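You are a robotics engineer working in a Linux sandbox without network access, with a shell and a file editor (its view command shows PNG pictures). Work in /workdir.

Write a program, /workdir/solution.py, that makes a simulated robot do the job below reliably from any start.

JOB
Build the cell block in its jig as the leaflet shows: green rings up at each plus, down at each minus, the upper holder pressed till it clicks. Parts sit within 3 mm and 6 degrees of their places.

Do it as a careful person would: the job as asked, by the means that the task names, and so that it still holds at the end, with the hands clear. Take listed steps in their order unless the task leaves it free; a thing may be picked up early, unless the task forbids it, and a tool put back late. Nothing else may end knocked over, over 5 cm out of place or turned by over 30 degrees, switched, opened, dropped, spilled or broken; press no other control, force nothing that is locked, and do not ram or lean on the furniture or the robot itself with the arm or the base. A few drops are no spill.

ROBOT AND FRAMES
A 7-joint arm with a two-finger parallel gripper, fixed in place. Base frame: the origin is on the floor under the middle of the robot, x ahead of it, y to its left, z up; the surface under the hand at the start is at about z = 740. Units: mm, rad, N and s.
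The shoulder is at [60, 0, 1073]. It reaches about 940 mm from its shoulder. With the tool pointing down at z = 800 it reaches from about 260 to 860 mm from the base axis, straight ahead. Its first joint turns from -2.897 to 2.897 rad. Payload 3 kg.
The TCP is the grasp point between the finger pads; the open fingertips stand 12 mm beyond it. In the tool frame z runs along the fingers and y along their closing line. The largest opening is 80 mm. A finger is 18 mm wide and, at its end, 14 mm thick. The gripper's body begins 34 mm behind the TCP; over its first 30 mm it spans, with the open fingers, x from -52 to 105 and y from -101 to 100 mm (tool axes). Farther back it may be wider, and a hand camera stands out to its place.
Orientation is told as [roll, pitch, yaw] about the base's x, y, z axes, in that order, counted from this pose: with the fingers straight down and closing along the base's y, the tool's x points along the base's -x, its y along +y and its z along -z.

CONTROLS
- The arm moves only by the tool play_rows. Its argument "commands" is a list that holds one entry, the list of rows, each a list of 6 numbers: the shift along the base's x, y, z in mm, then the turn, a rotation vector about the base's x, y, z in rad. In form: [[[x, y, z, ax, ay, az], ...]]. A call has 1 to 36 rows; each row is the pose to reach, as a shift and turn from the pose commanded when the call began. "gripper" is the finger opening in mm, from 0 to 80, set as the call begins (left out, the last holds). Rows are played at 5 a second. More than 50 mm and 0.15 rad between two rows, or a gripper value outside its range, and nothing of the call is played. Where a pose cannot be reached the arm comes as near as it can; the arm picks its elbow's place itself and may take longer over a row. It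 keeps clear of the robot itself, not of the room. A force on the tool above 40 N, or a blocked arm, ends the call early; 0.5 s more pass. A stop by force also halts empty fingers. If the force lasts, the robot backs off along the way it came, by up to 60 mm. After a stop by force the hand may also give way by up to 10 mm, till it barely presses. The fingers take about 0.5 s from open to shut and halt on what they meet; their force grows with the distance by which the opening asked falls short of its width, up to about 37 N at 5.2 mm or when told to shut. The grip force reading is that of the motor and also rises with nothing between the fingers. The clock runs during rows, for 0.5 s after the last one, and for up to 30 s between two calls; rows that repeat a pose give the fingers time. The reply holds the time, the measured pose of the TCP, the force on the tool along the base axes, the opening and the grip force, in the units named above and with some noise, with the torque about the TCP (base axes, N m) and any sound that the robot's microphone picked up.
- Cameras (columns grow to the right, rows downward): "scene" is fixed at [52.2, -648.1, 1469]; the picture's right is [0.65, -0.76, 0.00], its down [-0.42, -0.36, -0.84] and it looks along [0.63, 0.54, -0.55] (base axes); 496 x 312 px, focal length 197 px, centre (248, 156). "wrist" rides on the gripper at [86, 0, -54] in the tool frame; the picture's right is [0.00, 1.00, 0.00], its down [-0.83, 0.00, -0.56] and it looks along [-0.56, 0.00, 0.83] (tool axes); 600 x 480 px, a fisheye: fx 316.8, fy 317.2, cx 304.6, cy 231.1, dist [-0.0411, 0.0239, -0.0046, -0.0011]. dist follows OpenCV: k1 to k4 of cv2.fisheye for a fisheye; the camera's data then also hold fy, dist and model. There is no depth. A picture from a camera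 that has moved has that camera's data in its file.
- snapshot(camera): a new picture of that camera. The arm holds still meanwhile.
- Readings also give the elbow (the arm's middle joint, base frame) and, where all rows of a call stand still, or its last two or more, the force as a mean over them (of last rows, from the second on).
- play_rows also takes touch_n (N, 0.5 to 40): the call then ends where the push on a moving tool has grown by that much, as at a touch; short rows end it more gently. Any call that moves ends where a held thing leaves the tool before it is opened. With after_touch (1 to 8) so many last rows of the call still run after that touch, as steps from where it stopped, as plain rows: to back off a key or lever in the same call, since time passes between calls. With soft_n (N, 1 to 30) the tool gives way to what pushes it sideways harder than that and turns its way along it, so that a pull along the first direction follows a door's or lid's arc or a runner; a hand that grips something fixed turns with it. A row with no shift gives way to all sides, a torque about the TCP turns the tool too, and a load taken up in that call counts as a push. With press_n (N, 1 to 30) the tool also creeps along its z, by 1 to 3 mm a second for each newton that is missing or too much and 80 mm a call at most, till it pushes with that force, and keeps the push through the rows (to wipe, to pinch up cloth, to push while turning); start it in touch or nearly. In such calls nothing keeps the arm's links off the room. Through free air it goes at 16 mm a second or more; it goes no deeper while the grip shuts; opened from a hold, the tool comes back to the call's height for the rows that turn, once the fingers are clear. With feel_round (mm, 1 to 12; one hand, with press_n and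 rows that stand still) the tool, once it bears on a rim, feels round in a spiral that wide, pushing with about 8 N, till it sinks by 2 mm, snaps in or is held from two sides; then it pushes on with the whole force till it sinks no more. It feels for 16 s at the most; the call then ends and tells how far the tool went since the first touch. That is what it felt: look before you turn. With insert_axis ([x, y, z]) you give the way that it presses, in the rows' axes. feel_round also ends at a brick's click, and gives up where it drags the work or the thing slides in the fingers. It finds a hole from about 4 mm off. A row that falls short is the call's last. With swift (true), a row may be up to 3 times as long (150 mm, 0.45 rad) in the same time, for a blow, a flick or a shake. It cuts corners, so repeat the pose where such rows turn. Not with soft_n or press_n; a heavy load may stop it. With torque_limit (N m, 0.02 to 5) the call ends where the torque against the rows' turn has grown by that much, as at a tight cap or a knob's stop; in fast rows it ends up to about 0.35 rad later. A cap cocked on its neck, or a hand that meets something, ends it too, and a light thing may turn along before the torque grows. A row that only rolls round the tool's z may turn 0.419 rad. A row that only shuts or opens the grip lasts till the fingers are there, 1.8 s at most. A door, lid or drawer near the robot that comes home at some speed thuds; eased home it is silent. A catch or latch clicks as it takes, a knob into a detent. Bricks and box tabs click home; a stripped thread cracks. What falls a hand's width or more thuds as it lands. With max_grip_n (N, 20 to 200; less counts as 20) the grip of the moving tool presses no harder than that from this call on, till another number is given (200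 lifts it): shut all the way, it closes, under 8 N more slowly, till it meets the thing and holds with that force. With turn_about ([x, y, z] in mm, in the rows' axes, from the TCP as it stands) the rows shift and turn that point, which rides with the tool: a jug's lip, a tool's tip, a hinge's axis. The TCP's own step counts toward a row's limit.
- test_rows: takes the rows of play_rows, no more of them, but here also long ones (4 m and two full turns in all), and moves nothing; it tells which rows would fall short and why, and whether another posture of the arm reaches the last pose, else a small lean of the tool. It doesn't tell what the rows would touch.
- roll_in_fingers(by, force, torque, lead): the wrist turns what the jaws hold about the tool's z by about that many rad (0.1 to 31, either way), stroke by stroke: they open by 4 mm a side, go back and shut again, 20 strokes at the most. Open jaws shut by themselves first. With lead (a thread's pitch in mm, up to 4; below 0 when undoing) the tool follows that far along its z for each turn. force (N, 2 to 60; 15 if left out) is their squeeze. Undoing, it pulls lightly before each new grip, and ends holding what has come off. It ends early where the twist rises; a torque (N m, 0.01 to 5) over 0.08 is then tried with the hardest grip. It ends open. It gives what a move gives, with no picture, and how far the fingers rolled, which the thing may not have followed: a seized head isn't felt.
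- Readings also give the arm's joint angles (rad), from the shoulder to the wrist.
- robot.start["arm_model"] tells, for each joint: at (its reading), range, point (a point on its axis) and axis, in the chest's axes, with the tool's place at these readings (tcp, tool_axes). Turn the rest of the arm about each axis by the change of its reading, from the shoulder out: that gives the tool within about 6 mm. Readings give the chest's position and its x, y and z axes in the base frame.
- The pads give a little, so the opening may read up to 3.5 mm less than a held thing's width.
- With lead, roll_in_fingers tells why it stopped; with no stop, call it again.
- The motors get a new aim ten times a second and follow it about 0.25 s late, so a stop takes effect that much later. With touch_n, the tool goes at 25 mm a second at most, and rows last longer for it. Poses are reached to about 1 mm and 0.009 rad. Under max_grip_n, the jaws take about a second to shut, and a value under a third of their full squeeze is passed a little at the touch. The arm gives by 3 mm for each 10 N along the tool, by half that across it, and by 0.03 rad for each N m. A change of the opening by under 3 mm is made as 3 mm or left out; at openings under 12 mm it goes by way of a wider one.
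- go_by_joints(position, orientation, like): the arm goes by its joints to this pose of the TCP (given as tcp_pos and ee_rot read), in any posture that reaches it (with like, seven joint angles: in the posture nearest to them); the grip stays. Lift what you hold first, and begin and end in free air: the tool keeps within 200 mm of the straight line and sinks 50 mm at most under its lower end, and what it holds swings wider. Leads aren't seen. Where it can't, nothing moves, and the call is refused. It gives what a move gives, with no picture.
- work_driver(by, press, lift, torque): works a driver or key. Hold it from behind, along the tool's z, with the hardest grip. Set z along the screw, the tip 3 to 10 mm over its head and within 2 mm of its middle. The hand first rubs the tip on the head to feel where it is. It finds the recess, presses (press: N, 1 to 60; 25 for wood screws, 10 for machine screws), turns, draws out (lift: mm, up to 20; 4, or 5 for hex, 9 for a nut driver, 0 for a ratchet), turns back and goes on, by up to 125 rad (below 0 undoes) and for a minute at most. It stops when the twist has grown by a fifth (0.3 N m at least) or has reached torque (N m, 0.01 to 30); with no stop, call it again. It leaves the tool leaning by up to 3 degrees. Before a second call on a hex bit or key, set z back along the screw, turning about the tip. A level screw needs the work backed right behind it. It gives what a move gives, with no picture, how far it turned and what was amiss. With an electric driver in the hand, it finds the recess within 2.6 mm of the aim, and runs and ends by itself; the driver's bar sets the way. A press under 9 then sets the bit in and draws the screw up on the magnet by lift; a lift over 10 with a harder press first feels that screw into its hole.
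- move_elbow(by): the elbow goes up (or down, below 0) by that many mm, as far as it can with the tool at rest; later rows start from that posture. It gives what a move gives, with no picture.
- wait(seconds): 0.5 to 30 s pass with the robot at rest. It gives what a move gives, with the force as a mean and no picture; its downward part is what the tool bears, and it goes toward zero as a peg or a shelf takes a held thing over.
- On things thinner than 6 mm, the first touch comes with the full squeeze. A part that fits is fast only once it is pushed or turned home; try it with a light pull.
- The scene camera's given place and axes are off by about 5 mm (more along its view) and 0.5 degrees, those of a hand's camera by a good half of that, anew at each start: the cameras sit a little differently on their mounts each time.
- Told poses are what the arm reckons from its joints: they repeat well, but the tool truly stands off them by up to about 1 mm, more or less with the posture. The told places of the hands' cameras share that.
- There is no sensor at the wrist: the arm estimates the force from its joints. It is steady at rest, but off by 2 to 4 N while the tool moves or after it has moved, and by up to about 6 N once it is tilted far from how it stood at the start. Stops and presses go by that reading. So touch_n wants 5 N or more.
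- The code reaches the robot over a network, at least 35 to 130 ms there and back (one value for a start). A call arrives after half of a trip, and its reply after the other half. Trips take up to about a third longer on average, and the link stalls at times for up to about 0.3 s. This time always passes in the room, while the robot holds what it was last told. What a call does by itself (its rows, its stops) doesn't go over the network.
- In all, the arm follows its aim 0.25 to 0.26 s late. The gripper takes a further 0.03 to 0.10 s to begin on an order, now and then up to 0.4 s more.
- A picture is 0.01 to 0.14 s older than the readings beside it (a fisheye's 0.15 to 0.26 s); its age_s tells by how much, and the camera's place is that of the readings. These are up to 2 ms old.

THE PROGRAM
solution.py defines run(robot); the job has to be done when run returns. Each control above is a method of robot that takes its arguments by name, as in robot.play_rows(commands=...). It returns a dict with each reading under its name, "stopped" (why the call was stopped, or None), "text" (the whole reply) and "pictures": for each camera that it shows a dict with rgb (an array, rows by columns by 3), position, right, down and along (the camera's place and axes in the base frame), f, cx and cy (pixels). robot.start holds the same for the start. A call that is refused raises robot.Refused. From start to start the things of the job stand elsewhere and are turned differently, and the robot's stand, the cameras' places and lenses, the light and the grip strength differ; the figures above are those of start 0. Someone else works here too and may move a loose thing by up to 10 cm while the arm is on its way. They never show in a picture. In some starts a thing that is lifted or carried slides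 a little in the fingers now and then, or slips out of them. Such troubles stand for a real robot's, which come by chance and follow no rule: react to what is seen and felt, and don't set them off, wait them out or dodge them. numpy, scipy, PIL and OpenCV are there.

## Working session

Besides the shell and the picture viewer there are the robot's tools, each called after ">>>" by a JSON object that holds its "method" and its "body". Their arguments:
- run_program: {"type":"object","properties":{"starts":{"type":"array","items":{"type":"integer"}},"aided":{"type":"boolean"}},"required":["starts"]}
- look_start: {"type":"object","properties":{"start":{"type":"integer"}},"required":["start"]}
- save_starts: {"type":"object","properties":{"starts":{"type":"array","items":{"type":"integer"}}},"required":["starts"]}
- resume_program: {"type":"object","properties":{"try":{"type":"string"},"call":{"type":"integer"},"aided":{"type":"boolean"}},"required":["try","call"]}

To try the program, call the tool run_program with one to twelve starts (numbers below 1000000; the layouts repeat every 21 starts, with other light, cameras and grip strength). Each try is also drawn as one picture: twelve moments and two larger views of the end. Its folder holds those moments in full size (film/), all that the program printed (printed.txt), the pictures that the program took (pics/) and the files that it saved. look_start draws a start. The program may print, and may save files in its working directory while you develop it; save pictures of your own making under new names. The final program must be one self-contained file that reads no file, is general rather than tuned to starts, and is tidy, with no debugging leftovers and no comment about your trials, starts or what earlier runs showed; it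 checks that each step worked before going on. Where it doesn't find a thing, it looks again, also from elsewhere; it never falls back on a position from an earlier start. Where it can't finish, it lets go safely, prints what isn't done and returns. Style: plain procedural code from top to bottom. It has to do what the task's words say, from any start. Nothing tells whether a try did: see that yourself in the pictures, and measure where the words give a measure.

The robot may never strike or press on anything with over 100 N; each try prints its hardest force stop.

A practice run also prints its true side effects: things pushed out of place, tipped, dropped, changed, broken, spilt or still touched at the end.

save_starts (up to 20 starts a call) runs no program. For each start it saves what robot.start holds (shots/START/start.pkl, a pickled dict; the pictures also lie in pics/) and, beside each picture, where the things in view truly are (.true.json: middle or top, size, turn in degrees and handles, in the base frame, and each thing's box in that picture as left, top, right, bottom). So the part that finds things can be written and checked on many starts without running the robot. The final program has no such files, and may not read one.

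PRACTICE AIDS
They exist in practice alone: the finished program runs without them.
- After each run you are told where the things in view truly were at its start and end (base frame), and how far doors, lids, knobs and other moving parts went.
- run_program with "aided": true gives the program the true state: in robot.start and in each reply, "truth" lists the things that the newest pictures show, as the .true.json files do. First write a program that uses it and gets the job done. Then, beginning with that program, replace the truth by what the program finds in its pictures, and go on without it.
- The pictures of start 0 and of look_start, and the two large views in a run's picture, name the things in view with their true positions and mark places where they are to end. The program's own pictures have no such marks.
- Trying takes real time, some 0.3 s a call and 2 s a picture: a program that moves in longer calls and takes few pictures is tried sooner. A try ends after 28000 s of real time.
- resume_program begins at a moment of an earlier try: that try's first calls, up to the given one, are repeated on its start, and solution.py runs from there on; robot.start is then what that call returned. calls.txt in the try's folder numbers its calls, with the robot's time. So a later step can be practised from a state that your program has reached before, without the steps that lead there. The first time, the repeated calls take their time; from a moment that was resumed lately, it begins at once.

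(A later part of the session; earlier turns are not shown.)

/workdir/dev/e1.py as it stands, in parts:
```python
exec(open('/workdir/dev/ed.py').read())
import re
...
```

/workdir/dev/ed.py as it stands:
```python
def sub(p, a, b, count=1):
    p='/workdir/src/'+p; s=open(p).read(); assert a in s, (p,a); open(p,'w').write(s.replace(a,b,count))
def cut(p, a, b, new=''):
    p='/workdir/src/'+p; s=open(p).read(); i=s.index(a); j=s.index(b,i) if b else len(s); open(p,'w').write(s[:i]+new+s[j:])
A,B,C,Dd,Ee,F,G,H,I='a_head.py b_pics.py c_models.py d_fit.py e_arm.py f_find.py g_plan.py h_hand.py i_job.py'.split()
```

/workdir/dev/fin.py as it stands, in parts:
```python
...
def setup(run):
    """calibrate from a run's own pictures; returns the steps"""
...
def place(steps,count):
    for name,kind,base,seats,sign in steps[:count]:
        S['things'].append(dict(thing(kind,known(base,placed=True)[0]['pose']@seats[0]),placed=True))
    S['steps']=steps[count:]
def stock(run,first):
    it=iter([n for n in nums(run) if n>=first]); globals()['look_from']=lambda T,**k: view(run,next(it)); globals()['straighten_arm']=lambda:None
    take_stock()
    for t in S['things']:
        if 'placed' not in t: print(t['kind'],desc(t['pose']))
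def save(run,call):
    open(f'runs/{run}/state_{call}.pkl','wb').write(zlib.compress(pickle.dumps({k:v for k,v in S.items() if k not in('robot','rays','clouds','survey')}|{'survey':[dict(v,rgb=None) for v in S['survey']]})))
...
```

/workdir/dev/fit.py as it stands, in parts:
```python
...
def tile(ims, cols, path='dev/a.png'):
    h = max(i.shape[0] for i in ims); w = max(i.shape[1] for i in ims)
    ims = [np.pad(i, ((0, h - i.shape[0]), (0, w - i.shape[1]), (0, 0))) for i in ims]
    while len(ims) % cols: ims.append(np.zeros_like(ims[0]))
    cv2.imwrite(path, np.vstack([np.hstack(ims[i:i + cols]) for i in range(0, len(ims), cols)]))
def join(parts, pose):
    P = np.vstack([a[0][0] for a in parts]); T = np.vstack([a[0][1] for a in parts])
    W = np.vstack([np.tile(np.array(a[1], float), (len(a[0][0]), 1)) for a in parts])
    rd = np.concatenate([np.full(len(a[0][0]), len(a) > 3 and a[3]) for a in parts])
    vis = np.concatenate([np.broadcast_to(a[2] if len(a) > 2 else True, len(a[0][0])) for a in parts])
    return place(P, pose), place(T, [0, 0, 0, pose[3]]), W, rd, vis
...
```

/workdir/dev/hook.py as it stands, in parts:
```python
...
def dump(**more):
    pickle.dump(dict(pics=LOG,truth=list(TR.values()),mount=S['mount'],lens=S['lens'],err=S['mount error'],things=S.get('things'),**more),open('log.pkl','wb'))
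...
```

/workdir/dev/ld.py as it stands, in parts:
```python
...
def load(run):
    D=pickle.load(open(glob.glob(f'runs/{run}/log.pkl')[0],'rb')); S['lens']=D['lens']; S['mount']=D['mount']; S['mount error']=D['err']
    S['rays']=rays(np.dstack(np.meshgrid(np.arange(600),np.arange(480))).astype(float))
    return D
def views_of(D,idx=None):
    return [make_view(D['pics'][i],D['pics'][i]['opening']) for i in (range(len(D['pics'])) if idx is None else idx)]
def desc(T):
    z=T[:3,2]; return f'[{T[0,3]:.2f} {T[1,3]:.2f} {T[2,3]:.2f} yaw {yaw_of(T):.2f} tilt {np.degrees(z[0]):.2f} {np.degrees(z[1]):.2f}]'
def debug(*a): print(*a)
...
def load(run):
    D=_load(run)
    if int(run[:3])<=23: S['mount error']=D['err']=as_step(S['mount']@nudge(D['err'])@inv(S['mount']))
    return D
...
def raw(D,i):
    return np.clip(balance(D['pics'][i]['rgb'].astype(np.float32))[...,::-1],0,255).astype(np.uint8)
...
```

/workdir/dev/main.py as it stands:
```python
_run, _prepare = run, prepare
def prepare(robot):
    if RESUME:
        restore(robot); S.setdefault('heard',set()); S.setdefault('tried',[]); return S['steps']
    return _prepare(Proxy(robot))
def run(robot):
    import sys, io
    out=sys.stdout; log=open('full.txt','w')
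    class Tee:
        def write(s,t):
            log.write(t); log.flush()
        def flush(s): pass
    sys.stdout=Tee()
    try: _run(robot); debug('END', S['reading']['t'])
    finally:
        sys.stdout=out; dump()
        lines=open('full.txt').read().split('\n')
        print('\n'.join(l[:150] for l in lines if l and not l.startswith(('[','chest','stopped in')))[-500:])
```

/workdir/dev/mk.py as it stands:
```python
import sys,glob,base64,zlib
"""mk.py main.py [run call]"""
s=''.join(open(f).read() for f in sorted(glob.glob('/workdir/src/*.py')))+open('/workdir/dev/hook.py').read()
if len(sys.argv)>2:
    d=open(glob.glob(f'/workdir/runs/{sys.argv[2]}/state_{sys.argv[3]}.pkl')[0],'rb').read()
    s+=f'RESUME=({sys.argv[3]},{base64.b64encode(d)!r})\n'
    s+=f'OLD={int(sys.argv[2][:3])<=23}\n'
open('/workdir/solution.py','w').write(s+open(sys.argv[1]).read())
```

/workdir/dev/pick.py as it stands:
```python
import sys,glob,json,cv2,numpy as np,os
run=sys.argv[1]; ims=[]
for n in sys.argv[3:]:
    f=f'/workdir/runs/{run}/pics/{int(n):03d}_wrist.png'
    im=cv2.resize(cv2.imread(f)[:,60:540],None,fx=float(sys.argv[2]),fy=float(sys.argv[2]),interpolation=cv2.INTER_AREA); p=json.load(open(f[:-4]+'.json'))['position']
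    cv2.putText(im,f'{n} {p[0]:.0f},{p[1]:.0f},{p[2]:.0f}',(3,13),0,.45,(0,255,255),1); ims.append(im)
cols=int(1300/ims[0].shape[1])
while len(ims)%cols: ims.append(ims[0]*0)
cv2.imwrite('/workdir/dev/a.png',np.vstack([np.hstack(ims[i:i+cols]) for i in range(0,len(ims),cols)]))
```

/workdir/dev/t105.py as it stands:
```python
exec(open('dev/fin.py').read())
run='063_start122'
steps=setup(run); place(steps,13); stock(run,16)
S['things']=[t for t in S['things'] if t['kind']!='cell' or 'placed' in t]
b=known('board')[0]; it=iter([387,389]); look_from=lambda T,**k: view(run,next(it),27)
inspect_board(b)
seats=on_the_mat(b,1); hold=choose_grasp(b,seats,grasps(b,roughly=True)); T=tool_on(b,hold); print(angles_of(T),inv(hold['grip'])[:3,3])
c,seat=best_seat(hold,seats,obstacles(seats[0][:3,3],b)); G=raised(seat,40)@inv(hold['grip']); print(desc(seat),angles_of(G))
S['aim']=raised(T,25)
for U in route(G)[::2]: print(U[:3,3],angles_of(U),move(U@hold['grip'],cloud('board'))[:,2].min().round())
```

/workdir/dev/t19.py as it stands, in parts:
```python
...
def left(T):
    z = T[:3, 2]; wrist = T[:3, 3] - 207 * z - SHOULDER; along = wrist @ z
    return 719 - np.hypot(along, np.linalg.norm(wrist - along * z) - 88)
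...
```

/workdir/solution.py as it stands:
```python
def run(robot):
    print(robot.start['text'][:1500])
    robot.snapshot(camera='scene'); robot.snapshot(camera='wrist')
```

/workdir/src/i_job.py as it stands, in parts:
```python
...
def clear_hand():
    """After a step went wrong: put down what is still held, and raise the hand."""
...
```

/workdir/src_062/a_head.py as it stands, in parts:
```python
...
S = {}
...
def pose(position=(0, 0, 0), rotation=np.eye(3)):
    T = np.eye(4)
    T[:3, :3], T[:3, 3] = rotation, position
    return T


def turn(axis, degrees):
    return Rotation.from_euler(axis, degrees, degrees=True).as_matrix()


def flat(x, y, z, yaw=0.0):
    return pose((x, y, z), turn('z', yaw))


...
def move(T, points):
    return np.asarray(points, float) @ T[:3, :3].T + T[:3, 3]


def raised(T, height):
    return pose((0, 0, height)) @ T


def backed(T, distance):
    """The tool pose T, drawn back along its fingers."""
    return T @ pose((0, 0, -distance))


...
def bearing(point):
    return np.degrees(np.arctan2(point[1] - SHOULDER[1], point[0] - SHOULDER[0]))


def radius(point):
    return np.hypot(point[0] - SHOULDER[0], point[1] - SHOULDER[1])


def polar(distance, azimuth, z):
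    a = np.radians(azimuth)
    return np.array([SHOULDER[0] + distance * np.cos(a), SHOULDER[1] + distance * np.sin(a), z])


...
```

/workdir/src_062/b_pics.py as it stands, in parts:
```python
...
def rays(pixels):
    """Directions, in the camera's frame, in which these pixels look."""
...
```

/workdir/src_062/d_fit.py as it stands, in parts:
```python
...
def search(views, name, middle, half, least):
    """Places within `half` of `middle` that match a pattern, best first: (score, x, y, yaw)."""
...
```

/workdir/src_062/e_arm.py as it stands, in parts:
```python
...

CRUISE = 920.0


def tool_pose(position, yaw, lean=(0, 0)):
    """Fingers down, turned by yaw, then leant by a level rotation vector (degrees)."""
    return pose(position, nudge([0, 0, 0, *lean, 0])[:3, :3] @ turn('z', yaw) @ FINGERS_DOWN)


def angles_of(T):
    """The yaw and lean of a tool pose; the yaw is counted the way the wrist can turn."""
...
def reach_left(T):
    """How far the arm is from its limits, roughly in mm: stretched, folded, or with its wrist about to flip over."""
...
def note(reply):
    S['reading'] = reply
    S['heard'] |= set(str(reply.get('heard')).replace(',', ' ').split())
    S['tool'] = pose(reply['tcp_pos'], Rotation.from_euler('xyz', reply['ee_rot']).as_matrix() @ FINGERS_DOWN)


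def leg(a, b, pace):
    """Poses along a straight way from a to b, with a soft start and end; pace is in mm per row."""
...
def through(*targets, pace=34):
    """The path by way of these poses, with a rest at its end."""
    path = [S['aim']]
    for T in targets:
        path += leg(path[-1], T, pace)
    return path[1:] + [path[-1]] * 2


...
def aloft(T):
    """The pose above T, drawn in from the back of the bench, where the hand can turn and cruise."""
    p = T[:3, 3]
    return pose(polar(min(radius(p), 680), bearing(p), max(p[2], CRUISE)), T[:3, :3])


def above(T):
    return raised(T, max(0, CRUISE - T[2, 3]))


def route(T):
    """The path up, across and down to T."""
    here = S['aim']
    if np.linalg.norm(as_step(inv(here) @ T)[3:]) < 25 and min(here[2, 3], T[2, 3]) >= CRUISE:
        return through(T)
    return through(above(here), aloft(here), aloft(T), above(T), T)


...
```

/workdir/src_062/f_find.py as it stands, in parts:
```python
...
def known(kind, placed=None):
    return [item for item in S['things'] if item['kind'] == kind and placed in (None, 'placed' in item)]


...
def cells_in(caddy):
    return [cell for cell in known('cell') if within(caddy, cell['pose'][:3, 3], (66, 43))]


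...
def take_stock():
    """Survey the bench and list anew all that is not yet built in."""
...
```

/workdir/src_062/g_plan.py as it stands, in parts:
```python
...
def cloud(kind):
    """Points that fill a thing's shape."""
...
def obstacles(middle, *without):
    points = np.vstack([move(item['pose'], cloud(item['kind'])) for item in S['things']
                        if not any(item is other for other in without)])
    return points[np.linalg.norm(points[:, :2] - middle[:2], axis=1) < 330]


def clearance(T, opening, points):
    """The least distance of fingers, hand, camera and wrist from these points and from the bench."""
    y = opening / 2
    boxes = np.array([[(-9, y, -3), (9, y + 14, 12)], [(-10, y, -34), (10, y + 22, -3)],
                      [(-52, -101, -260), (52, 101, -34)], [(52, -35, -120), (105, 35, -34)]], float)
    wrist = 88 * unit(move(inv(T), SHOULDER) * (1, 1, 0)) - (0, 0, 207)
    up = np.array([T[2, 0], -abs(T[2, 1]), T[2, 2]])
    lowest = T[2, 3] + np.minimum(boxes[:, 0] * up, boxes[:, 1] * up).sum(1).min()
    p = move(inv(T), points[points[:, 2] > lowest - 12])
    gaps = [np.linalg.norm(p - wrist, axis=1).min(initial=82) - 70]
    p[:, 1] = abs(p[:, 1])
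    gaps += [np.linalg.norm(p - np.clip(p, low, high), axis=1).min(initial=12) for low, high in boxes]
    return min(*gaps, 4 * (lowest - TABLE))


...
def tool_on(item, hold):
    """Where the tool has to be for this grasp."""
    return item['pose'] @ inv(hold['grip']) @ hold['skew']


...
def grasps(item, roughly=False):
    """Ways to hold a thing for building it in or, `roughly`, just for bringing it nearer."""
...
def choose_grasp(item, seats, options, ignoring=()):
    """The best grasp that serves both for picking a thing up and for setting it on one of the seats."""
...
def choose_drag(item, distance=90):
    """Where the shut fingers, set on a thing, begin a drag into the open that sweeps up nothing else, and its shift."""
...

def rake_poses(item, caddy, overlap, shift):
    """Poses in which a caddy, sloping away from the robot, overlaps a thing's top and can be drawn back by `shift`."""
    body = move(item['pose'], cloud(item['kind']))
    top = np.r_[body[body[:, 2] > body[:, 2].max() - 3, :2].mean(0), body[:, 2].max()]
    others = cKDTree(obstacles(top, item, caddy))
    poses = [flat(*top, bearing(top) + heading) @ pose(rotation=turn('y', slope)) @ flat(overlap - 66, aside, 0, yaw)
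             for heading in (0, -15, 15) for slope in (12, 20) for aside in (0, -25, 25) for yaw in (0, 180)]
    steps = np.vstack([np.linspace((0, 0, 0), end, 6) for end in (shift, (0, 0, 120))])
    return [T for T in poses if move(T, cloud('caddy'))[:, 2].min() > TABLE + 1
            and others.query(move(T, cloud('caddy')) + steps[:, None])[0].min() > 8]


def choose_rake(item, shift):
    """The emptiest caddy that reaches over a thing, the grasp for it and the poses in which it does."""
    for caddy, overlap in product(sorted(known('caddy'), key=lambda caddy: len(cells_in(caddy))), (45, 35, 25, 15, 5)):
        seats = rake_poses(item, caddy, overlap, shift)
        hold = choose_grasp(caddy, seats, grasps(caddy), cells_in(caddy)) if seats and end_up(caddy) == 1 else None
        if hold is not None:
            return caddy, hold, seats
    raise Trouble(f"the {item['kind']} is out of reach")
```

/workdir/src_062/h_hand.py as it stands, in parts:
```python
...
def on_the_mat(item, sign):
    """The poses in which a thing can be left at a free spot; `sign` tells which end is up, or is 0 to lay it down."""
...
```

```bash
cd /workdir && cat > /tmp/e.py <<'EOF'
exec(open('/workdir/dev/ed.py').read())
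sub(Ee,'''    """The path up, across and down to T."""
    here = S['aim']
''','''    """The path up, across and down to T. It runs higher if a held thing would dip as the hand turns."""
    here, item = S['aim'], S['held']
''')
sub(Ee,'''    return through(above(here), aloft(here), aloft(T), above(T), T)
''','''    ends = [aloft(here), aloft(T)]
    if item is not None:
        lowest = min(move(U @ item['grip'], cloud(item['kind']))[:, 2].min() for U in leg(*ends, 34))
        ends = [raised(U, max(0, CLEAR - lowest)) for U in ends]
    return through(above(here), *ends, above(T), T)
''')
sub(Ee,'''CRUISE = 920.0
''','''# The least heights of the hand, and of what it holds, on their way across the bench.
CRUISE, CLEAR = 920.0, 850.0
''')
EOF
python /tmp/e.py; python dev/t105.py | tail -27 | awk 'NR%3==0'
cat > dev/t106.py <<'EOF'
exec(open('dev/fin.py').read())
run='063_start121'
steps=setup(run); place(steps,6); stock(run,240)
c=max(known('cell',placed=False),key=lambda c:radius(c['pose'][:3,3])); print(radius(c['pose'][:3,3]),bearing(c['pose'][:3,3]),c['pose'][:3,2])
save(run,222)
import matplotlib
EOF
python dev/t106.py 2>&1 | head -30; python dev/pick.py 063_start121 0.9 257 260 262
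```

```text
[598.16 630.14 863.52] [163.03  -8.76 -28.69] 795.0
[515.81 533.71 920.  ] [163.03  -8.76 -28.69] 851.0
[508.82 450.07 920.  ] [148.33  -8.66 -22.97] 837.0
[520.71 339.55 920.  ] [124.09  -8.5  -13.52] 816.0
[536.51 192.66 920.  ] [91.87 -8.28 -0.97] 802.0
[552.7   42.22 920.  ] [58.87 -8.06 11.89] 812.0
[565.33 -75.21 920.  ] [33.12 -7.89 21.92] 834.0
[ 574.22 -157.8   920.  ] [15.   -7.76 28.98] 851.0
[ 574.22 -157.8   848.5 ] [15.   -7.76 28.98] 780.0
marks [1. 0. 1. 0. 1. 0.]
stray [864.18 402.7  765.  ] cell [884.35 399.57 749.18 yaw -122.45 tilt 49.29 -29.17] [0.38, 0.6, 0.4, 0.33, 0.41, 0.32]
leaflet [869.05 155.08 740.00 yaw -93.00 tilt 28.61 -1.50]
caddy [709.69 381.93 739.73 yaw 97.87 tilt 0.00 0.00]
caddy [686.12 -217.63 739.87 yaw 92.31 tilt 0.00 0.00]
cell [739.69 339.72 782.64 yaw 0.00 tilt 0.00 -0.00]
cell [662.25 -172.99 781.58 yaw 0.00 tilt 0.00 -0.00]
cell [665.72 -265.15 781.31 yaw 0.00 tilt 0.00 -0.00]
cell [726.82 430.63 783.04 yaw 0.00 tilt 0.00 -0.00]
cell [687.41 378.80 782.22 yaw 0.00 tilt 0.00 -0.00]
cell [711.31 -263.49 782.91 yaw 0.00 tilt 0.00 -0.00]
upper holder [747.25 -42.37 740.19 yaw 19.45 tilt 0.00 0.00]
plate [651.46 -398.51 740.98 yaw 15.55 tilt 0.00 0.00]
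plate [887.74 -292.19 741.21 yaw 84.05 tilt 0.00 0.00]
plate [912.55 -195.71 739.96 yaw 84.76 tilt 0.00 0.00]
board [718.13 525.28 747.71 yaw 3.04 tilt 0.00 0.00]
stand [718.13 525.28 740.21 yaw 3.04 tilt 0.00 0.00]
cell [884.35 399.57 749.18 yaw -122.45 tilt 49.29 -29.17]
916.0801320986291 25.859868496363177 [ 0.86 -0.51  0.03]
Traceback (most recent call last):
  File "/workdir/dev/t106.py", line 6, in <module>
    import matplotlib
ModuleNotFoundError: No module named 'matplotlib'
```

View /workdir/dev/a.png

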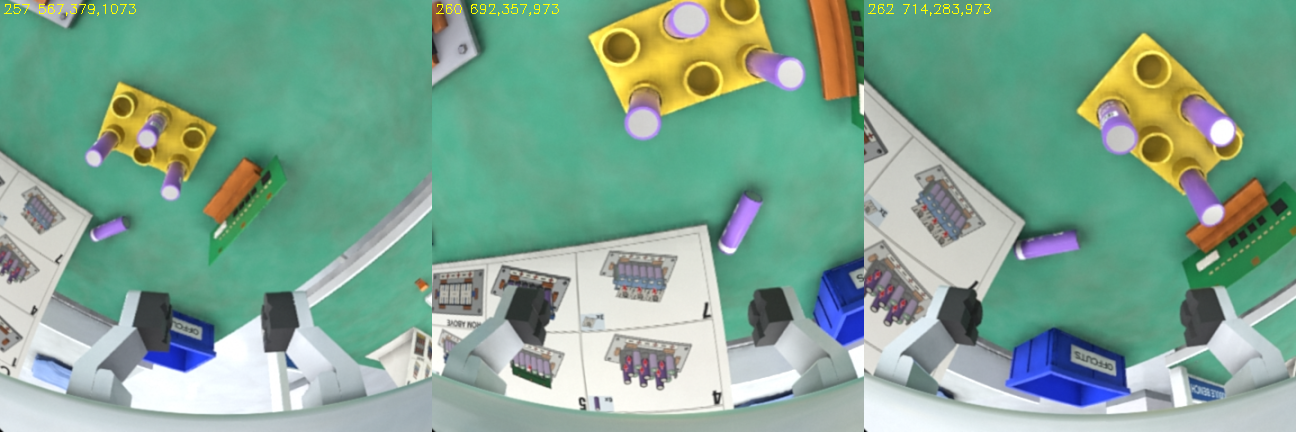

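```bash
cd /workdir && cat >> dev/fin.py <<'EOF'
def restore(run,call):
    S.update(pickle.loads(zlib.decompress(open(f'runs/{run}/state_{call}.pkl','rb').read())))
    S['rays']=rays(np.dstack(np.meshgrid(np.arange(600),np.arange(480))).astype(float))
EOF
sed -i 's/^S\[.aim.\]=raised(T,25)/S["aim"]=raised(T,25); S["held"]=b; b["grip"]=hold["grip"]/' dev/t105.py; python dev/t105.py | tail -27 | awk 'NR%3==0'
cat > dev/t107.py <<'EOF'
exec(open('dev/fin.py').read())
restore('063_start121',222)
c=max(known('cell',placed=False),key=lambda c:radius(c['pose'][:3,3]))
G=grasps(c,True); P=obstacles(c['pose'][:3,3],c); L=move(known('leaflet')[0]['pose'],cloud('leaflet'))
rows=[]
for h in G:
    T=tool_on(c,h); rows.append((min(reach_left(T),reach_left(above(T))),clearance(T,h['opening'],P),clearance(T,h['opening'],L),*angles_of(T),radius(T[:3,3]),h['cost']))
rows=np.array(rows); print(rows[np.argsort(-rows[:,0])[:14]])
mid=c['pose'][:3,3]; shift=polar(min(radius(mid)-60,820),bearing(mid),mid[2])-mid
for cad in known('caddy'):
    print([len(rake_poses(c,cad,o,shift)) for o in (45,35,25,15,5)])
S['things']=[t for t in S['things'] if t['kind']!='cell' or t is c or 'placed' in t]
for cad in known('caddy'):
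    print('no cells',[len(rake_poses(c,cad,o,shift)) for o in (45,35,25,15,5)])
print(choose_drag(c))
for r in (880,890,900,910,920):
    print(r,[round(float(reach_left(tool_pose(polar(r,0,757),0)@pose(rotation=turn('y',t)))),1) for t in (-60,-50,-43,-37,37,43,50,60)])
EOF
python dev/t107.py
```

```text
[598.16 630.14 863.52] [163.03  -8.76 -28.69] 795.0
[515.81 533.71 960.9 ] [163.03  -8.76 -28.69] 892.0
[508.82 450.07 967.95] [148.33  -8.66 -22.97] 885.0
[520.71 339.55 967.95] [124.09  -8.5  -13.52] 864.0
[536.51 192.66 967.95] [91.87 -8.28 -0.97] 850.0
[552.7   42.22 967.95] [58.87 -8.06 11.89] 860.0
[565.33 -75.21 967.95] [33.12 -7.89 21.92] 882.0
[ 574.22 -157.8   967.95] [15.   -7.76 28.98] 899.0
[ 574.22 -157.8   848.5 ] [15.   -7.76 28.98] 780.0
[[ -16.54  -11.89   12.    179.38   -0.47  -43.    899.87   65.  ]
 [ -16.54 -109.89 -109.89   -0.62   -0.47  -43.    899.87   65.  ]
 [ -17.5   -14.97    3.43  179.38   -0.47  -43.    899.87   54.5 ]
 [ -17.5  -123.89 -123.89   -0.62   -0.47  -43.    899.87   54.5 ]
 [ -22.05    0.     12.    179.38   -0.4   -37.    899.87   62.  ]
 [ -22.05  -67.86  -67.86   -0.62   -0.4   -37.    899.87   62.  ]
 [ -22.94  -81.86  -81.86   -0.62   -0.4   -37.    899.87   51.5 ]
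 [ -22.94   -3.24    2.29  179.38   -0.4   -37.    899.87   51.5 ]
 [ -29.52   -0.56   12.    164.38  -11.58  -41.41  899.87   50.  ]
 [ -29.52 -109.89 -109.89  -15.62  -11.58  -41.41  899.87   50.  ]
 [ -30.4    -3.88    3.43  164.38  -11.58  -41.41  899.87   39.5 ]
 [ -30.4  -123.89 -123.89  -15.62  -11.58  -41.41  899.87   39.5 ]
 [ -31.   -106.53 -106.53   -0.62   -0.47  -43.    916.08   62.  ]
 [ -31.     -8.68    0.    179.38   -0.47  -43.    916.08   62.  ]]
[0, 0, 0, 0, 0]
[0, 0, 0, 0, 0]
no cells [0, 0, 0, 0, 0]
no cells [0, 0, 0, 0, 0]
(None, None)
880 [-76.6, -29.9, 8.1, 4.2, -220.4, -243.5, -269.8, -305.4]
890 [-52.5, -0.8, -1.4, -5.4, -230.3, -253.5, -279.7, -315.3]
900 [-50.9, -10.2, -10.9, -15.0, -240.3, -263.4, -289.6, -325.2]
910 [-49.3, -19.6, -20.4, -24.6, -250.2, -273.3, -299.6, -335.1]
920 [-47.7, -29.0, -29.9, -34.2, -260.2, -283.3, -309.5, -345.0]
```

```bash
cd /workdir && cat > dev/t108.py <<'EOF'
exec(open('dev/fin.py').read())
restore('063_start121',222)
c=max(known('cell',placed=False),key=lambda c:radius(c['pose'][:3,3]))
lf=known('leaflet')[0]; print(move(lf['pose'],[(-215,0,0),(215,0,0),(-215,40,0)]))
mid=c['pose'][:3,3]; shift=polar(min(radius(mid)-60,820),bearing(mid),mid[2])-mid
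body=move(c['pose'],cloud('cell')); tops=body[body[:,2]>body[:,2].max()-3]; top=np.r_[tops[:,:2].mean(0),body[:,2].max()]
cad=known('caddy')[0]
others=cKDTree(obstacles(top,c,cad,*cells_in(cad)))
steps=np.vstack([np.linspace((0,0,0),end,6) for end in (shift,(0,0,120))])
for overlap,aside,heading,slope in product((35,25,15,5,-5),(25,40,55),(-30,-15,0,15,30),(12,20)):
    T=flat(*top,bearing(top)+heading)@pose(rotation=turn('y',slope))@flat(overlap-66,aside,0,0)
    gap=others.query(move(T,cloud('caddy'))+steps[:,None])[0].min()
    cover=(abs(move(inv(T),tops)[:,:2])<(66,43)).all(1).mean()
    if gap>4 and cover>0.1:
        h=choose_grasp(cad,[T,T@flat(0,0,0,180)],grasps(cad),cells_in(cad))
        print(overlap,aside,heading,slope,round(gap,1),round(cover,2),round(move(T,cloud('caddy'))[:,2].min()-TABLE,1),None if h is None else h['cost'])
EOF
python dev/t108.py
```

```text
[[880.3  369.78 740.  ]
 [857.8  -59.63 740.  ]
 [914.9  367.97 720.  ]]
35 40 -15 12 5.0 0.4 13.2 None
35 40 0 12 8.5 0.38 13.2 None
35 40 0 20 6.6 0.38 8.5 None
35 40 15 12 7.3 0.35 13.2 None
35 40 15 20 8.3 0.35 8.5 None
35 40 30 12 4.5 0.31 13.2 None
35 40 30 20 6.1 0.31 8.5 None
35 55 -30 12 5.6 0.15 13.2 None
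35 55 -15 12 13.7 0.19 13.2 None
35 55 -15 20 12.6 0.19 8.5 None
35 55 0 12 22.2 0.21 13.2 None
35 55 0 20 21.1 0.21 8.5 None
35 55 15 12 21.6 0.21 13.2 None
35 55 15 20 22.4 0.21 8.5 None
35 55 30 12 16.8 0.21 13.2 None
35 55 30 20 17.5 0.21 8.5 None
25 40 -15 12 4.2 0.4 15.2 None
25 40 -15 20 4.7 0.4 11.9 None
25 40 0 12 9.4 0.38 15.2 None
25 40 0 20 9.4 0.38 11.9 None
25 40 15 12 7.1 0.35 15.2 None
25 40 15 20 8.2 0.35 11.9 None
25 40 30 20 5.6 0.31 11.9 None
25 55 -30 12 12.5 0.15 15.2 None
25 55 -30 20 11.7 0.15 11.9 None
25 55 -15 12 17.9 0.19 15.2 None
25 55 -15 20 17.1 0.19 11.9 None
25 55 0 12 23.8 0.21 15.2 None
25 55 0 20 23.0 0.21 11.9 None
25 55 15 12 21.4 0.21 15.2 None
25 55 15 20 22.3 0.21 11.9 None
25 55 30 12 16.6 0.21 15.2 None
25 55 30 20 17.3 0.21 11.9 None
15 40 -30 12 7.6 0.52 17.3 None
15 40 -30 20 7.9 0.52 15.3 None
15 40 -15 12 7.4 0.4 17.3 None
15 40 -15 20 7.6 0.4 15.3 None
15 40 0 12 9.8 0.38 17.3 None
15 40 0 20 9.8 0.38 15.3 None
15 40 15 12 7.1 0.35 17.3 11.0
15 40 15 20 8.3 0.35 15.3 None
15 40 30 20 5.3 0.31 15.3 None
15 55 -30 12 15.1 0.15 17.3 None
15 55 -30 20 15.2 0.15 15.3 None
15 55 -15 12 19.8 0.19 17.3 None
15 55 -15 20 19.5 0.19 15.3 None
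15 55 0 12 23.9 0.21 17.3 None
15 55 0 20 23.2 0.21 15.3 None
15 55 15 12 21.3 0.21 17.3 11.0
15 55 15 20 22.3 0.21 15.3 None
15 55 30 12 16.4 0.21 17.3 11.0
15 55 30 20 17.3 0.21 15.3 None
5 40 -30 12 9.0 0.33 19.4 None
5 40 -30 20 8.6 0.33 18.7 None
5 40 -15 12 10.2 0.29 19.4 None
5 40 -15 20 10.0 0.29 18.7 None
5 40 0 12 11.0 0.31 19.4 11.0
5 40 0 20 10.8 0.31 18.7 None
5 40 15 12 7.3 0.29 19.4 11.0
5 40 15 20 8.5 0.29 18.7 None
5 40 30 20 5.2 0.29 18.7 None
5 55 -30 12 21.7 0.15 19.4 None
5 55 -30 20 21.5 0.15 18.7 None
5 55 -15 12 24.2 0.19 19.4 None
5 55 -15 20 24.0 0.19 18.7 None
5 55 0 12 25.0 0.21 19.4 11.0
5 55 0 20 24.9 0.21 18.7 None
5 55 15 12 21.3 0.21 19.4 11.0
5 55 15 20 22.4 0.21 18.7 None
5 55 30 12 16.3 0.21 19.4 11.0
5 55 30 20 17.2 0.19 18.7 None
-5 40 -30 12 14.4 0.25 21.5 None
-5 40 -30 20 14.6 0.25 22.1 None
-5 40 -15 12 13.1 0.25 21.5 None
-5 40 -15 20 13.3 0.25 22.1 None
-5 40 0 12 11.8 0.23 21.5 11.0
-5 40 0 20 12.1 0.23 22.1 None
-5 40 15 12 7.7 0.21 21.5 11.0
-5 40 15 20 8.9 0.21 22.1 None
-5 55 -30 12 26.0 0.15 21.5 None
-5 55 -30 20 26.1 0.15 22.1 None
-5 55 -15 12 25.9 0.19 21.5 None
-5 55 -15 20 26.0 0.19 22.1 None
-5 55 0 12 25.3 0.19 21.5 11.0
-5 55 0 20 25.5 0.19 22.1 None
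-5 55 15 12 21.4 0.17 21.5 11.0
-5 55 15 20 22.6 0.17 22.1 None
```

```bash
cd /workdir && cat > /tmp/e.py <<'EOF'
exec(open('/workdir/dev/ed.py').read())
sub(G,'''def rake_poses(item, caddy, overlap, shift):''','''def rake_poses(item, caddy, overlap, aside, shift):''')
sub(G,'''    others = cKDTree(obstacles(top, item, caddy))
    poses = [flat(*top, bearing(top) + heading) @ pose(rotation=turn('y', slope)) @ flat(overlap - 66, aside, 0, yaw)
             for heading in (0, -15, 15) for slope in (12, 20) for aside in (0, -25, 25) for yaw in (0, 180)]
''','''    others = cKDTree(obstacles(top, item, caddy, *cells_in(caddy)))
    poses = [flat(*top, bearing(top) + heading) @ pose(rotation=turn('y', slope)) @ flat(overlap - 66, y, 0, yaw)
             for heading in (0, -15, 15) for slope in (12, 20) for y in (0, -aside, aside) for yaw in (0, 180)]
''')
sub(G,'''    for caddy, overlap in product(sorted(known('caddy'), key=lambda caddy: len(cells_in(caddy))), (45, 35, 25, 15, 5)):
        seats = rake_poses(item, caddy, overlap, shift)
''','''    caddies = sorted(known('caddy'), key=lambda caddy: len(cells_in(caddy)))
    for aside, caddy, overlap in product((25, 44, 55), caddies, (45, 35, 25, 15, 5, -5)):
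        seats = rake_poses(item, caddy, overlap, aside, shift)
''')
EOF
python /tmp/e.py; cat > dev/m_rebuilt.py <<'EOF'
NSTEPS=1
_prep0=prepare
_run=run
def prepare(robot):
    restore(robot); note(robot.start); S['aim']=S['tool']; S['held']=None
    if STOCK: clear_hand(); take_stock()
    return S['steps'][:NSTEPS]
def run(robot):
    import sys
    out=sys.stdout; log=open('full.txt','w')
    class Tee:
        def write(s,t):
            log.write(t); log.flush()
        def flush(s): pass
    sys.stdout=Tee()
    try: _run(robot); debug('END', S['reading']['t'])
    finally:
        sys.stdout=out; dump()
        lines=open('full.txt').read().split('\n')
        print('\n'.join(l[:150] for l in lines if l and not l.startswith(('[','chest','stopped in')))[-500:])
STOCK=False
EOF
cp runs/063_start121/state_222.pkl runs/063_start121/state_233.pkl; python dev/mk.py dev/m_rebuilt.py 063_start121 233
cat > dev/t109.py <<'EOF'
exec(open('dev/fin.py').read())
restore('063_start121',222); print(S['steps'][0][0])
c=max(known('cell',placed=False),key=lambda c:radius(c['pose'][:3,3]))
mid=c['pose'][:3,3]; shift=polar(min(radius(mid)-60,820),bearing(mid),mid[2])-mid
t=time.time(); cad,h,seats=choose_rake(c,shift); print(time.time()-t,desc(cad['pose']),h['cost'],[desc(s) for s in seats])
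EOF
python dev/t109.py
```

```text
plus cell in the near row, column 5
17.548855304718018 [709.69 381.93 739.73 yaw 97.87 tilt 0.00 0.00] 11.0 ['[838.40 408.24 771.04 yaw 24.81 tilt 10.81 5.00]', '[838.40 408.24 771.04 yaw -155.19 tilt 10.81 5.00]', '[840.18 409.07 777.88 yaw 24.81 tilt 17.79 8.22]', '[840.18 409.07 777.88 yaw -155.19 tilt 17.79 8.22]', '[845.49 424.09 771.04 yaw 9.81 tilt 11.74 2.03]', '[845.49 424.09 771.04 yaw -170.19 tilt 11.74 2.03]', '[847.42 424.43 777.88 yaw 9.81 tilt 19.31 3.34]', '[847.42 424.43 777.88 yaw -170.19 tilt 19.31 3.34]', '[835.65 391.10 771.04 yaw 39.81 tilt 9.15 7.63]', '[835.65 391.10 771.04 yaw -140.19 tilt 9.15 7.63]', '[837.16 392.35 777.88 yaw 39.81 tilt 15.05 12.55]', '[837.16 392.35 777.88 yaw -140.19 tilt 15.05 12.55]']
```

>>> {"method": "resume_program", "body": {"try": "063_start121", "call": 233}}

```text
start 121: the program ran to its end; ended at 1281 s after 305 calls; force stops 1, the hardest at 40 N; side effects: none; picture: runs/065_start121/film.png
truly, at the start (base frame, mm): black lower holder middle [729.0, 205.0, 776.0], turned 70.0 degrees; green sensing board middle [719.0, 525.0, 781.0], turned 3.0 degrees; banded cell middle [846.0, -150.0, 775.0], turned -70.0 degrees; banded cell middle [540.0, -213.0, 775.0], turned 101.0 degrees; banded cell middle [711.0, -264.0, 781.0], turned 116.0 degrees; banded cell middle [665.0, -266.0, 781.0], turned 69.0 degrees; banded cell middle [779.0, -136.0, 775.0], turned 82.0 degrees; banded cell middle [623.0, 267.0, 775.0], turned 136.0 degrees; banded cell middle [662.0, -174.0, 781.0], turned -119.0 degrees; banded cell middle [739.0, 339.0, 781.0], turned -160.0 degrees; banded cell middle [807.0, 439.0, 775.0], turned 57.0 degrees; banded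 cell middle [553.0, 378.0, 775.0], turned -70.0 degrees; banded cell middle [688.0, 379.0, 781.0], turned 59.0 degrees; banded cell middle [727.0, 430.0, 781.0], turned 12.0 degrees; tabbed nickel plate middle [651.0, -400.0, 750.0], turned -165.0 degrees; tabbed nickel plate middle [912.0, -197.0, 750.0], turned 85.0 degrees
truly, at the end (base frame, mm): 
plus cell in the near row, column 5: the cell was out of reach and has been raked in
plus cell in the near row, column 5: the cell was out of reach and has been raked in
plus cell in the near row, column 5: the arm stopped: stopped in row 10: the force on the tool passed its limit at 40 N (the readings are from after t
plus cell in the near row, column 5: the cell slipped out of the fingers
The cell block is built.
```

```bash
cd /workdir && grep -v "locate\| base \| grip \|settled" runs/065_start121/full.txt | cut -c1-210; python dev/mk.py dev/main.py
```

```text
[233 p-1] CHECKPOINT 
[233 p-1] STEP plus cell in the near row, column 5
[233 p-1] nearer cell [739.69 339.72 782.64] [60.  0. -0.] [0. 0. 0.] [484.79 364.9  775.  ]
[244 p1] pick cell [-0.18  0.15 -0.5  -0.17 -0.    0.18] width 20.7 42.1
[253 p2] landed [-0.05 -0.24 -0.4  -0.05  0.22 -0.25] [-2.3, 0.0, 5.3]
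[255 p2] nearer cell [726.82 430.63 783.04] [60.  0. -0.] [0. 0. 0.] [ 469.98 -249.63  775.  ]
[263 p4] pick cell [-0.1   0.2   0.    0.11 -0.11  0.01] width 20.7 41.8
[269 p5] landed [-0.54 -0.21 -0.28 -0.29  0.16 -0.02] [-2.7, 2.4, 6.5]
[271 p5] nearer cell [687.41 378.8  782.22] [60.  0. -0.] [0. 0. 0.] [472.42 540.66 775.  ]
[278 p7] pick cell [-0.2  -0.15  0.21 -0.11 -0.    0.18] width 21.1 42.2
[288 p8] landed [-0.11 -0.69  0.52  0.16 -0.35  0.17] [0.6, 2.4, 3.3]
[290 p8] rake cell [884.35 399.57 749.18 yaw -122.45 tilt 49.29 -29.17] [715.99 336.36 762.73 yaw -82.13 tilt -2.94 21.26] 12
[301 p10] pick caddy [-0.2   0.45  0.15 -0.24 -0.    0.11] width 74.7 41.9
[310 p10] landed [-1.12  0.42  0.69  0.28 -0.2  -0.01] [-0.6, 0.6, 1.5]
[311 p11] raking [835.65 391.10 771.04 yaw 39.81 tilt 9.15 7.63] [805.60 366.60 802.50 yaw -140.18 tilt 7.98 6.28] [-0.6, 0.6, 1.5]
[313 p12] raked [718.90 323.60 801.50 yaw -140.18 tilt 7.45 6.21] [-0.4, 0.9, -1.0]
[318 p12] landed [-0.6  -0.31 -0.26 -0.08  0.11  0.22] [-1.6, 1.4, 3.6]
plus cell in the near row, column 5: the cell was out of reach and has been raked in
[347 p24] stray [876.18 384.7  765.  ] cell [874.10 392.92 749.15 yaw -119.49 tilt 51.63 -24.69] [0.42, 0.64, 0.51, 0.3, 0.44, 0.33]
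[347 p24] CHECKPOINT stock
[347 p24] STEP plus cell in the near row, column 5
[347 p24] rake cell [874.10 392.92 749.15 yaw -119.49 tilt 51.63 -24.69] [715.90 336.49 762.90 yaw -82.12 tilt -2.94 21.26] 10
[355 p26] pick caddy [-0.05  0.29 -0.49  0.14  0.23  0.06] width 74.7 42.3
[364 p26] landed [-0.22 -0.61  1.01 -0.34  0.09 -0.34] [-0.7, 0.7, 1.2]
[365 p27] raking [830.25 398.54 769.60 yaw 39.53 tilt 9.19 7.58] [799.90 372.70 801.20 yaw -140.12 tilt 7.21 6.40] [-0.7, 0.7, 1.2]
[367 p28] raked [724.10 336.60 801.10 yaw -140.12 tilt 7.30 6.47] [0.8, -0.1, 0.1]
[373 p28] landed [ 0.66 -0.6  -0.07 -0.02 -0.11 -0.04] [0.9, 2.3, 4.0]
plus cell in the near row, column 5: the cell was out of reach and has been raked in
[380 p28] straight [0.41, -0.201, 0.063, 2.436, 0.016, 0.904, -0.01] [-0.62  0.   -0.1 ]
[404 p40] stray [858.18 368.7  765.  ] cell [857.57 374.17 750.72 yaw -62.41 tilt 56.63 -8.63] [0.37, 0.51, 0.37, 0.34, 0.34, 0.27]
[404 p40] CHECKPOINT stock
[404 p40] STEP plus cell in the near row, column 5
[404 p40] nearer cell [857.57 374.17 750.72] [186.33   3.31 -29.82] [  7.5   -0.   -12.99] [ 527.05 -110.72  750.3 ]
[411 p42] pick cell [-0.19  0.36 -0.28 -0.11 -0.09 -0.1 ] width 20.0 42.3
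[419 p43] landed [-0.9  -0.05  1.14 -0.03  0.17  0.08] [-0.9, 0.5, 1.9]
[421 p43] nearer cell [ 527.05 -110.72  750.3 ] [ 60.   -32.04  18.5 ] [-9.03  0.   11.98] [ 527.05 -110.72  775.2 ]
[425 p44] >> stopped in row 10: the force on the tool passed its limit at {} [551.0, -57.8, 798.8]
plus cell in the near row, column 5: the arm stopped: stopped in row 10: the force on the tool passed its limit at 40 N (the readings are from after the stop); the commanded pose is now the measured one
[452 p56] stray [ 526.18 -109.3   765.  ] cell [529.50 -110.45 750.47 yaw 163.25 tilt 15.11 55.26] [0.37, 0.81, 0.33, 0.28, 0.51, 0.48]
[452 p56] CHECKPOINT stock
[452 p56] STEP plus cell in the near row, column 5
[452 p56] nearer cell [ 529.5  -110.45  750.47] [74.71  0.    0.  ] [ 0.  0. -0.] [728.26 125.82 750.26]
[459 p58] pick cell [-0.77 -0.31  0.01  0.   -0.   -0.04] width 20.0 42.2
[469 p59] landed [ 0.25 -0.26  0.36  0.16  0.11  0.01] [0.5, 0.9, 4.3]
[471 p59] nearer cell [728.26 125.82 750.26] [ 75.   -35.74   9.58] [0. 0. 0.] [728.26 125.82 775.2 ]
[478 p61] pick cell [-0.11  0.45  0.38  0.05  0.3  -0.07] width 20.0 42.2
[485 p62] landed [-0.5   0.13 -0.05 -0.12 -0.2  -0.22] [-1.6, 0.9, 4.9]
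[487 p62] PART cell [728.26 125.82 775.2 ] [45.  0.  0.] [ 0.  0. 27.]
[494 p64] pick cell [ 0.52  0.11 -0.35  0.    0.    0.08] width 20.7 42.2
[495 p64] >> stopped in row 6: the held thing left the tool; the commande {} [728.2, 127.1, 827.9]
plus cell in the near row, column 5: the cell slipped out of the fingers
[516 p73] CHECKPOINT stock
[516 p73] STEP plus cell in the near row, column 5
[518 p73] straight [0.609, -0.197, 0.031, 2.435, 0.005, 0.904, -0.002] [-0.39  0.33 -0.4 ]
[518 p73] PART cell [726.27 125.12 775.53] [30.  0.  0.] [-0.  0. 27.]
[525 p75] pick cell [-0.12  0.01 -0.44  0.11 -0.   -0.08] width 20.7 41.9
[531 p76] down [ 0.43  0.05  0.73  0.07 -0.05 -0.14] [-1.0, 0.5, 2.0]
[535 p77] placed [-0.53 -0.01  2.2 ] [ 0. -0.  0.] 0.87
The cell block is built.
[538 p77] END 1281.0
```

View /workdir/runs/065_start121/film.png

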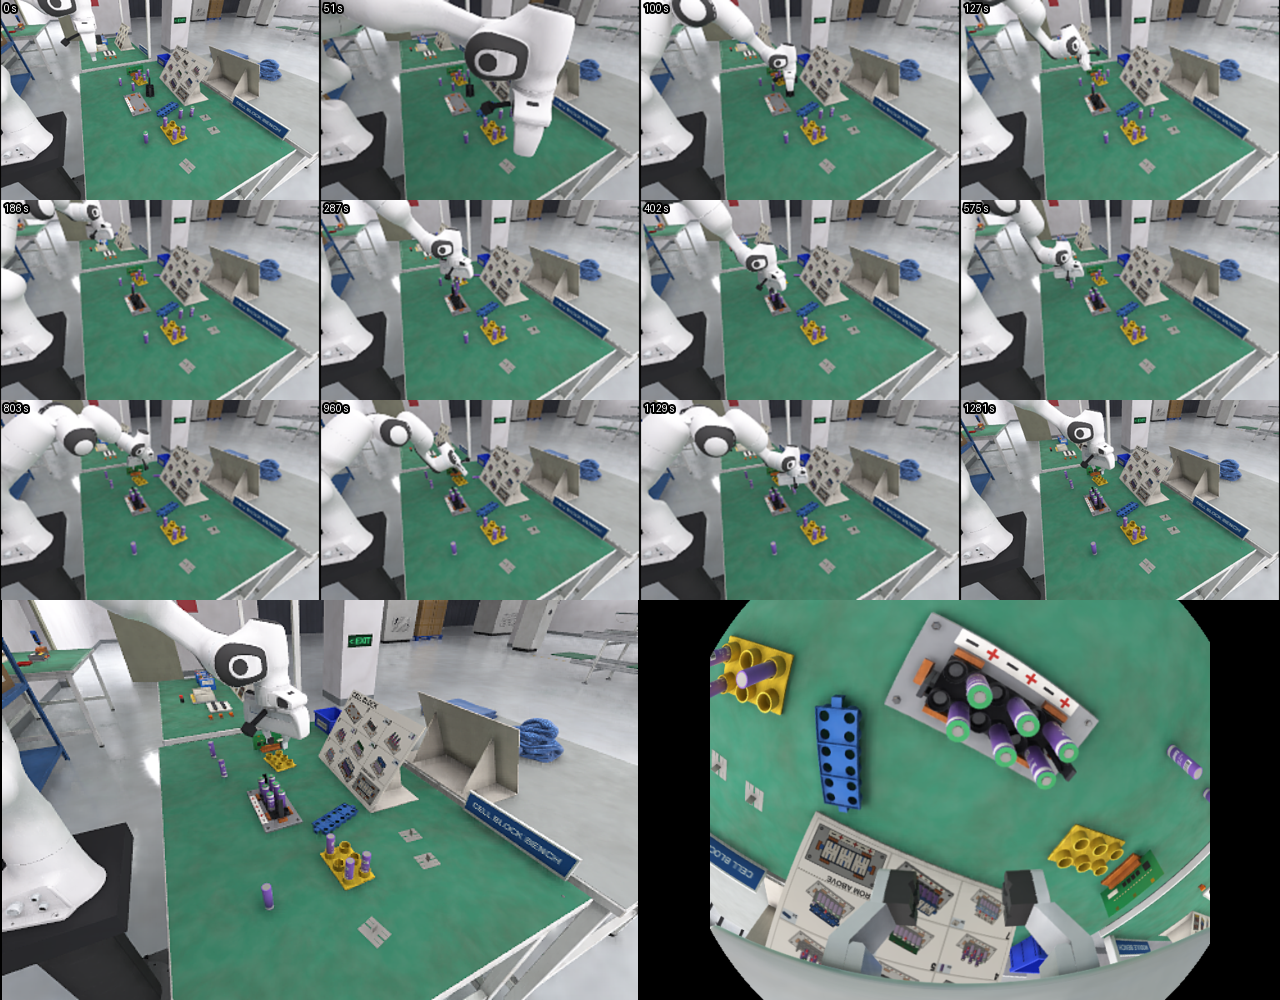

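```bash
cd /workdir && cat > dev/t110.py <<'EOF'
exec(open('dev/fin.py').read())
D=load('065_start121'); restore('065_start121',404)
c=[t for t in D['pics'][44]['things'] if t['kind']=='cell' and abs(t['pose'][0,3]-527)<5][0]
S['things']=D['pics'][44]['things']; print(desc(c['pose']))
seats=on_the_mat(c,1); hold=choose_grasp(c,seats,grasps(c,True)); T=tool_on(c,hold); print(T[:3,3],angles_of(T),hold['opening'],hold['cost'])
v=views_of(D,[44])[0]; over=v['tool']; print('over',over[:3,3],angles_of(over))
ready=backed(T,45); S['aim']=over; P=obstacles(T[:3,3])
for k,U in enumerate(through(raised(ready,max(0,over[2,3]-ready[2,3])),ready,pace=20)): print(k+1,U[:3,3],round(clearance(U,hold['opening'],P),1),round(reach_left(U),1))
tile([raw(D,43),raw(D,44)],2)
EOF
python dev/t110.py; awk '$1>=186 && $1<=197' runs/065_start121/calls.txt; awk '$1>=419 && $1<=430' runs/065_start121/calls.txt
```

```text
[527.05 -110.72 750.30 yaw -15.00 tilt 14.83 55.34]
[534.82 -81.75 761.03] [ 60.   -32.04  18.5 ] 40.5 47.0
over [591.29  15.31 842.12] [ 59.87 -32.12  18.49]
1 [584.98   4.49 842.12] 12.0 200.6
2 [575.53 -11.72 842.12] 12.0 213.1
3 [564.13 -31.26 842.12] 12.0 219.4
4 [554.67 -47.47 842.12] 12.0 214.6
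5 [548.36 -58.29 842.12] 12.0 211.2
6 [548.36 -58.29 829.25] 12.0 207.3
7 [548.36 -58.29 809.84] 9.6 201.3
8 [548.36 -58.29 796.97] 1.9 197.4
9 [548.36 -58.29 796.97] 1.9 197.4
10 [548.36 -58.29 796.97] 1.9 197.4
186 379.9 s play_rows
187 381.6 s play_rows
188 385.8 s play_rows
189 385.9 s snapshot
190 387.7 s play_rows
191 391.3 s play_rows
192 392.5 s play_rows
193 393.7 s play_rows
194 394.9 s play_rows
195 396.0 s play_rows
196 398.8 s play_rows
197 400.2 s play_rows
419 992.7 s play_rows
420 994.1 s play_rows
421 995.9 s play_rows
422 1010.9 s play_rows
423 1014.7 s play_rows
424 1014.8 s snapshot
425 1017.3 s play_rows
426 1018.7 s play_rows
427 1021.5 s play_rows
428 1023.4 s play_rows
429 1027.6 s play_rows
430 1027.7 s snapshot
```

View /workdir/dev/a.png

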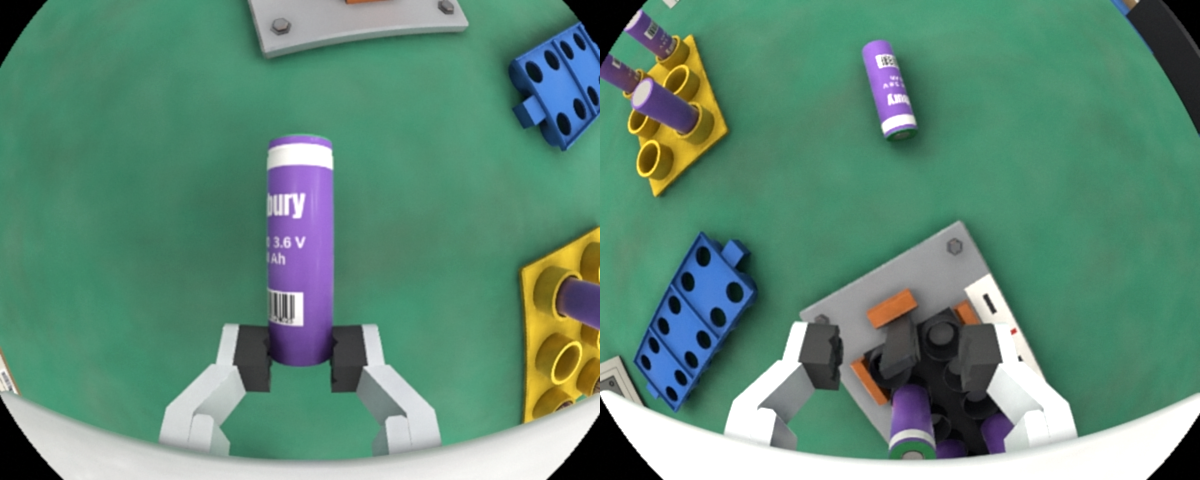

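```bash
cd /workdir && cat > /tmp/e.py <<'EOF'
exec(open('/workdir/dev/ed.py').read())
sub(G,'''                      [(-52, -101, -260), (52, 101, -34)], [(52, -35, -120), (105, 35, -34)]], float)''',
'''                      [(-52, -101, -64), (52, 101, -34)], [(-60, -101, -260), (60, 101, -64)],
                      [(52, -35, -120), (105, 35, -34)]], float)''')
EOF
python /tmp/e.py; python - <<'EOF'
import glob,re,collections
R=collections.defaultdict(list)
for pat in ('031','045','060','062'):
    for f in sorted(glob.glob(f'/workdir/runs/{pat}_*/full.txt')):
        kind=None; rough=False
        for l in open(f):
            if ' nearer ' in l: rough=True
            if ' PART ' in l: rough=False
            m=re.search(r'pick (\w+)',l)
            if m: kind=m.group(1)
            m=re.search(r'row (\d+): the held thing left.*\[([-\d., ]+)\]',l)
            if m: R[kind].append(f"{m.group(1)}{'r' if rough else ''}")
for k,v in R.items(): print(k,len(v),sorted(v,key=lambda s:int(s.rstrip('r'))))
EOF
grep -h "passed its limit\|blocked" runs/0[3-6]*/full.txt | grep ">>" | cut -c1-160 | tail; grep -l "passed its limit\|blocked" runs/0[3-6]*/full.txt
```

```text
lower 2 ['6', '6']
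cell 33 ['4', '4r', '5', '5', '5', '5', '5', '5', '5', '6', '6', '6', '6', '6', '7r', '10', '10', '11r', '11', '11', '11', '11', '12', '12', '13r', '13', '13', '13', '14', '14', '18', '19r', '19']
board 11 ['4', '5', '6', '6', '9', '10', '11', '19', '25', '28', '31']
plate 8 ['4', '5', '10', '11', '12', '16', '16', '18']
upper 2 ['4', '9']
[1062 p12] >> stopped in row 1: the force on the tool passed its limit at  {} [366.0, 204.8, 785.6]
[478 p24] >> stopped in row 3: the force on the tool passed its limit at  {'heard': 'snap'} [561.0, -280.1, 837.2]
[915 p70] >> stopped in row 3: the force on the tool passed its limit at  {'heard': 'snap'} [595.6, 100.2, 837.3]
[583 p59] >> stopped in row 15: the force on the tool passed its limit at {} [448.0, -43.0, 752.2]
[614 p71] >> stopped in row 1: the force on the tool passed its limit at  {} [368.3, -7.8, 773.3]
[609 p0] >> stopped in row 12: the force on the tool passed its limit at {} [443.1, -16.7, 753.8]
[608 p0] >> stopped in row 11: the force on the tool passed its limit at {} [343.8, 28.1, 752.2]
[609 p0] >> stopped in row 3: the force on the tool passed its limit at  {} [346.9, 26.5, 752.6]
[447 p98] >> stopped in row 3: the force on the tool passed its limit at  {'heard': 'snap'} [645.6, 99.3, 837.2]
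[425 p44] >> stopped in row 10: the force on the tool passed its limit at {} [551.0, -57.8, 798.8]
runs/031_start51/full.txt
runs/043_start58/full.txt
runs/049_start78/full.txt
runs/050_start72/full.txt
runs/051_start85/full.txt
runs/057_start85/full.txt
runs/058_start85/full.txt
runs/060_start90/full.txt
runs/065_start121/full.txt
```

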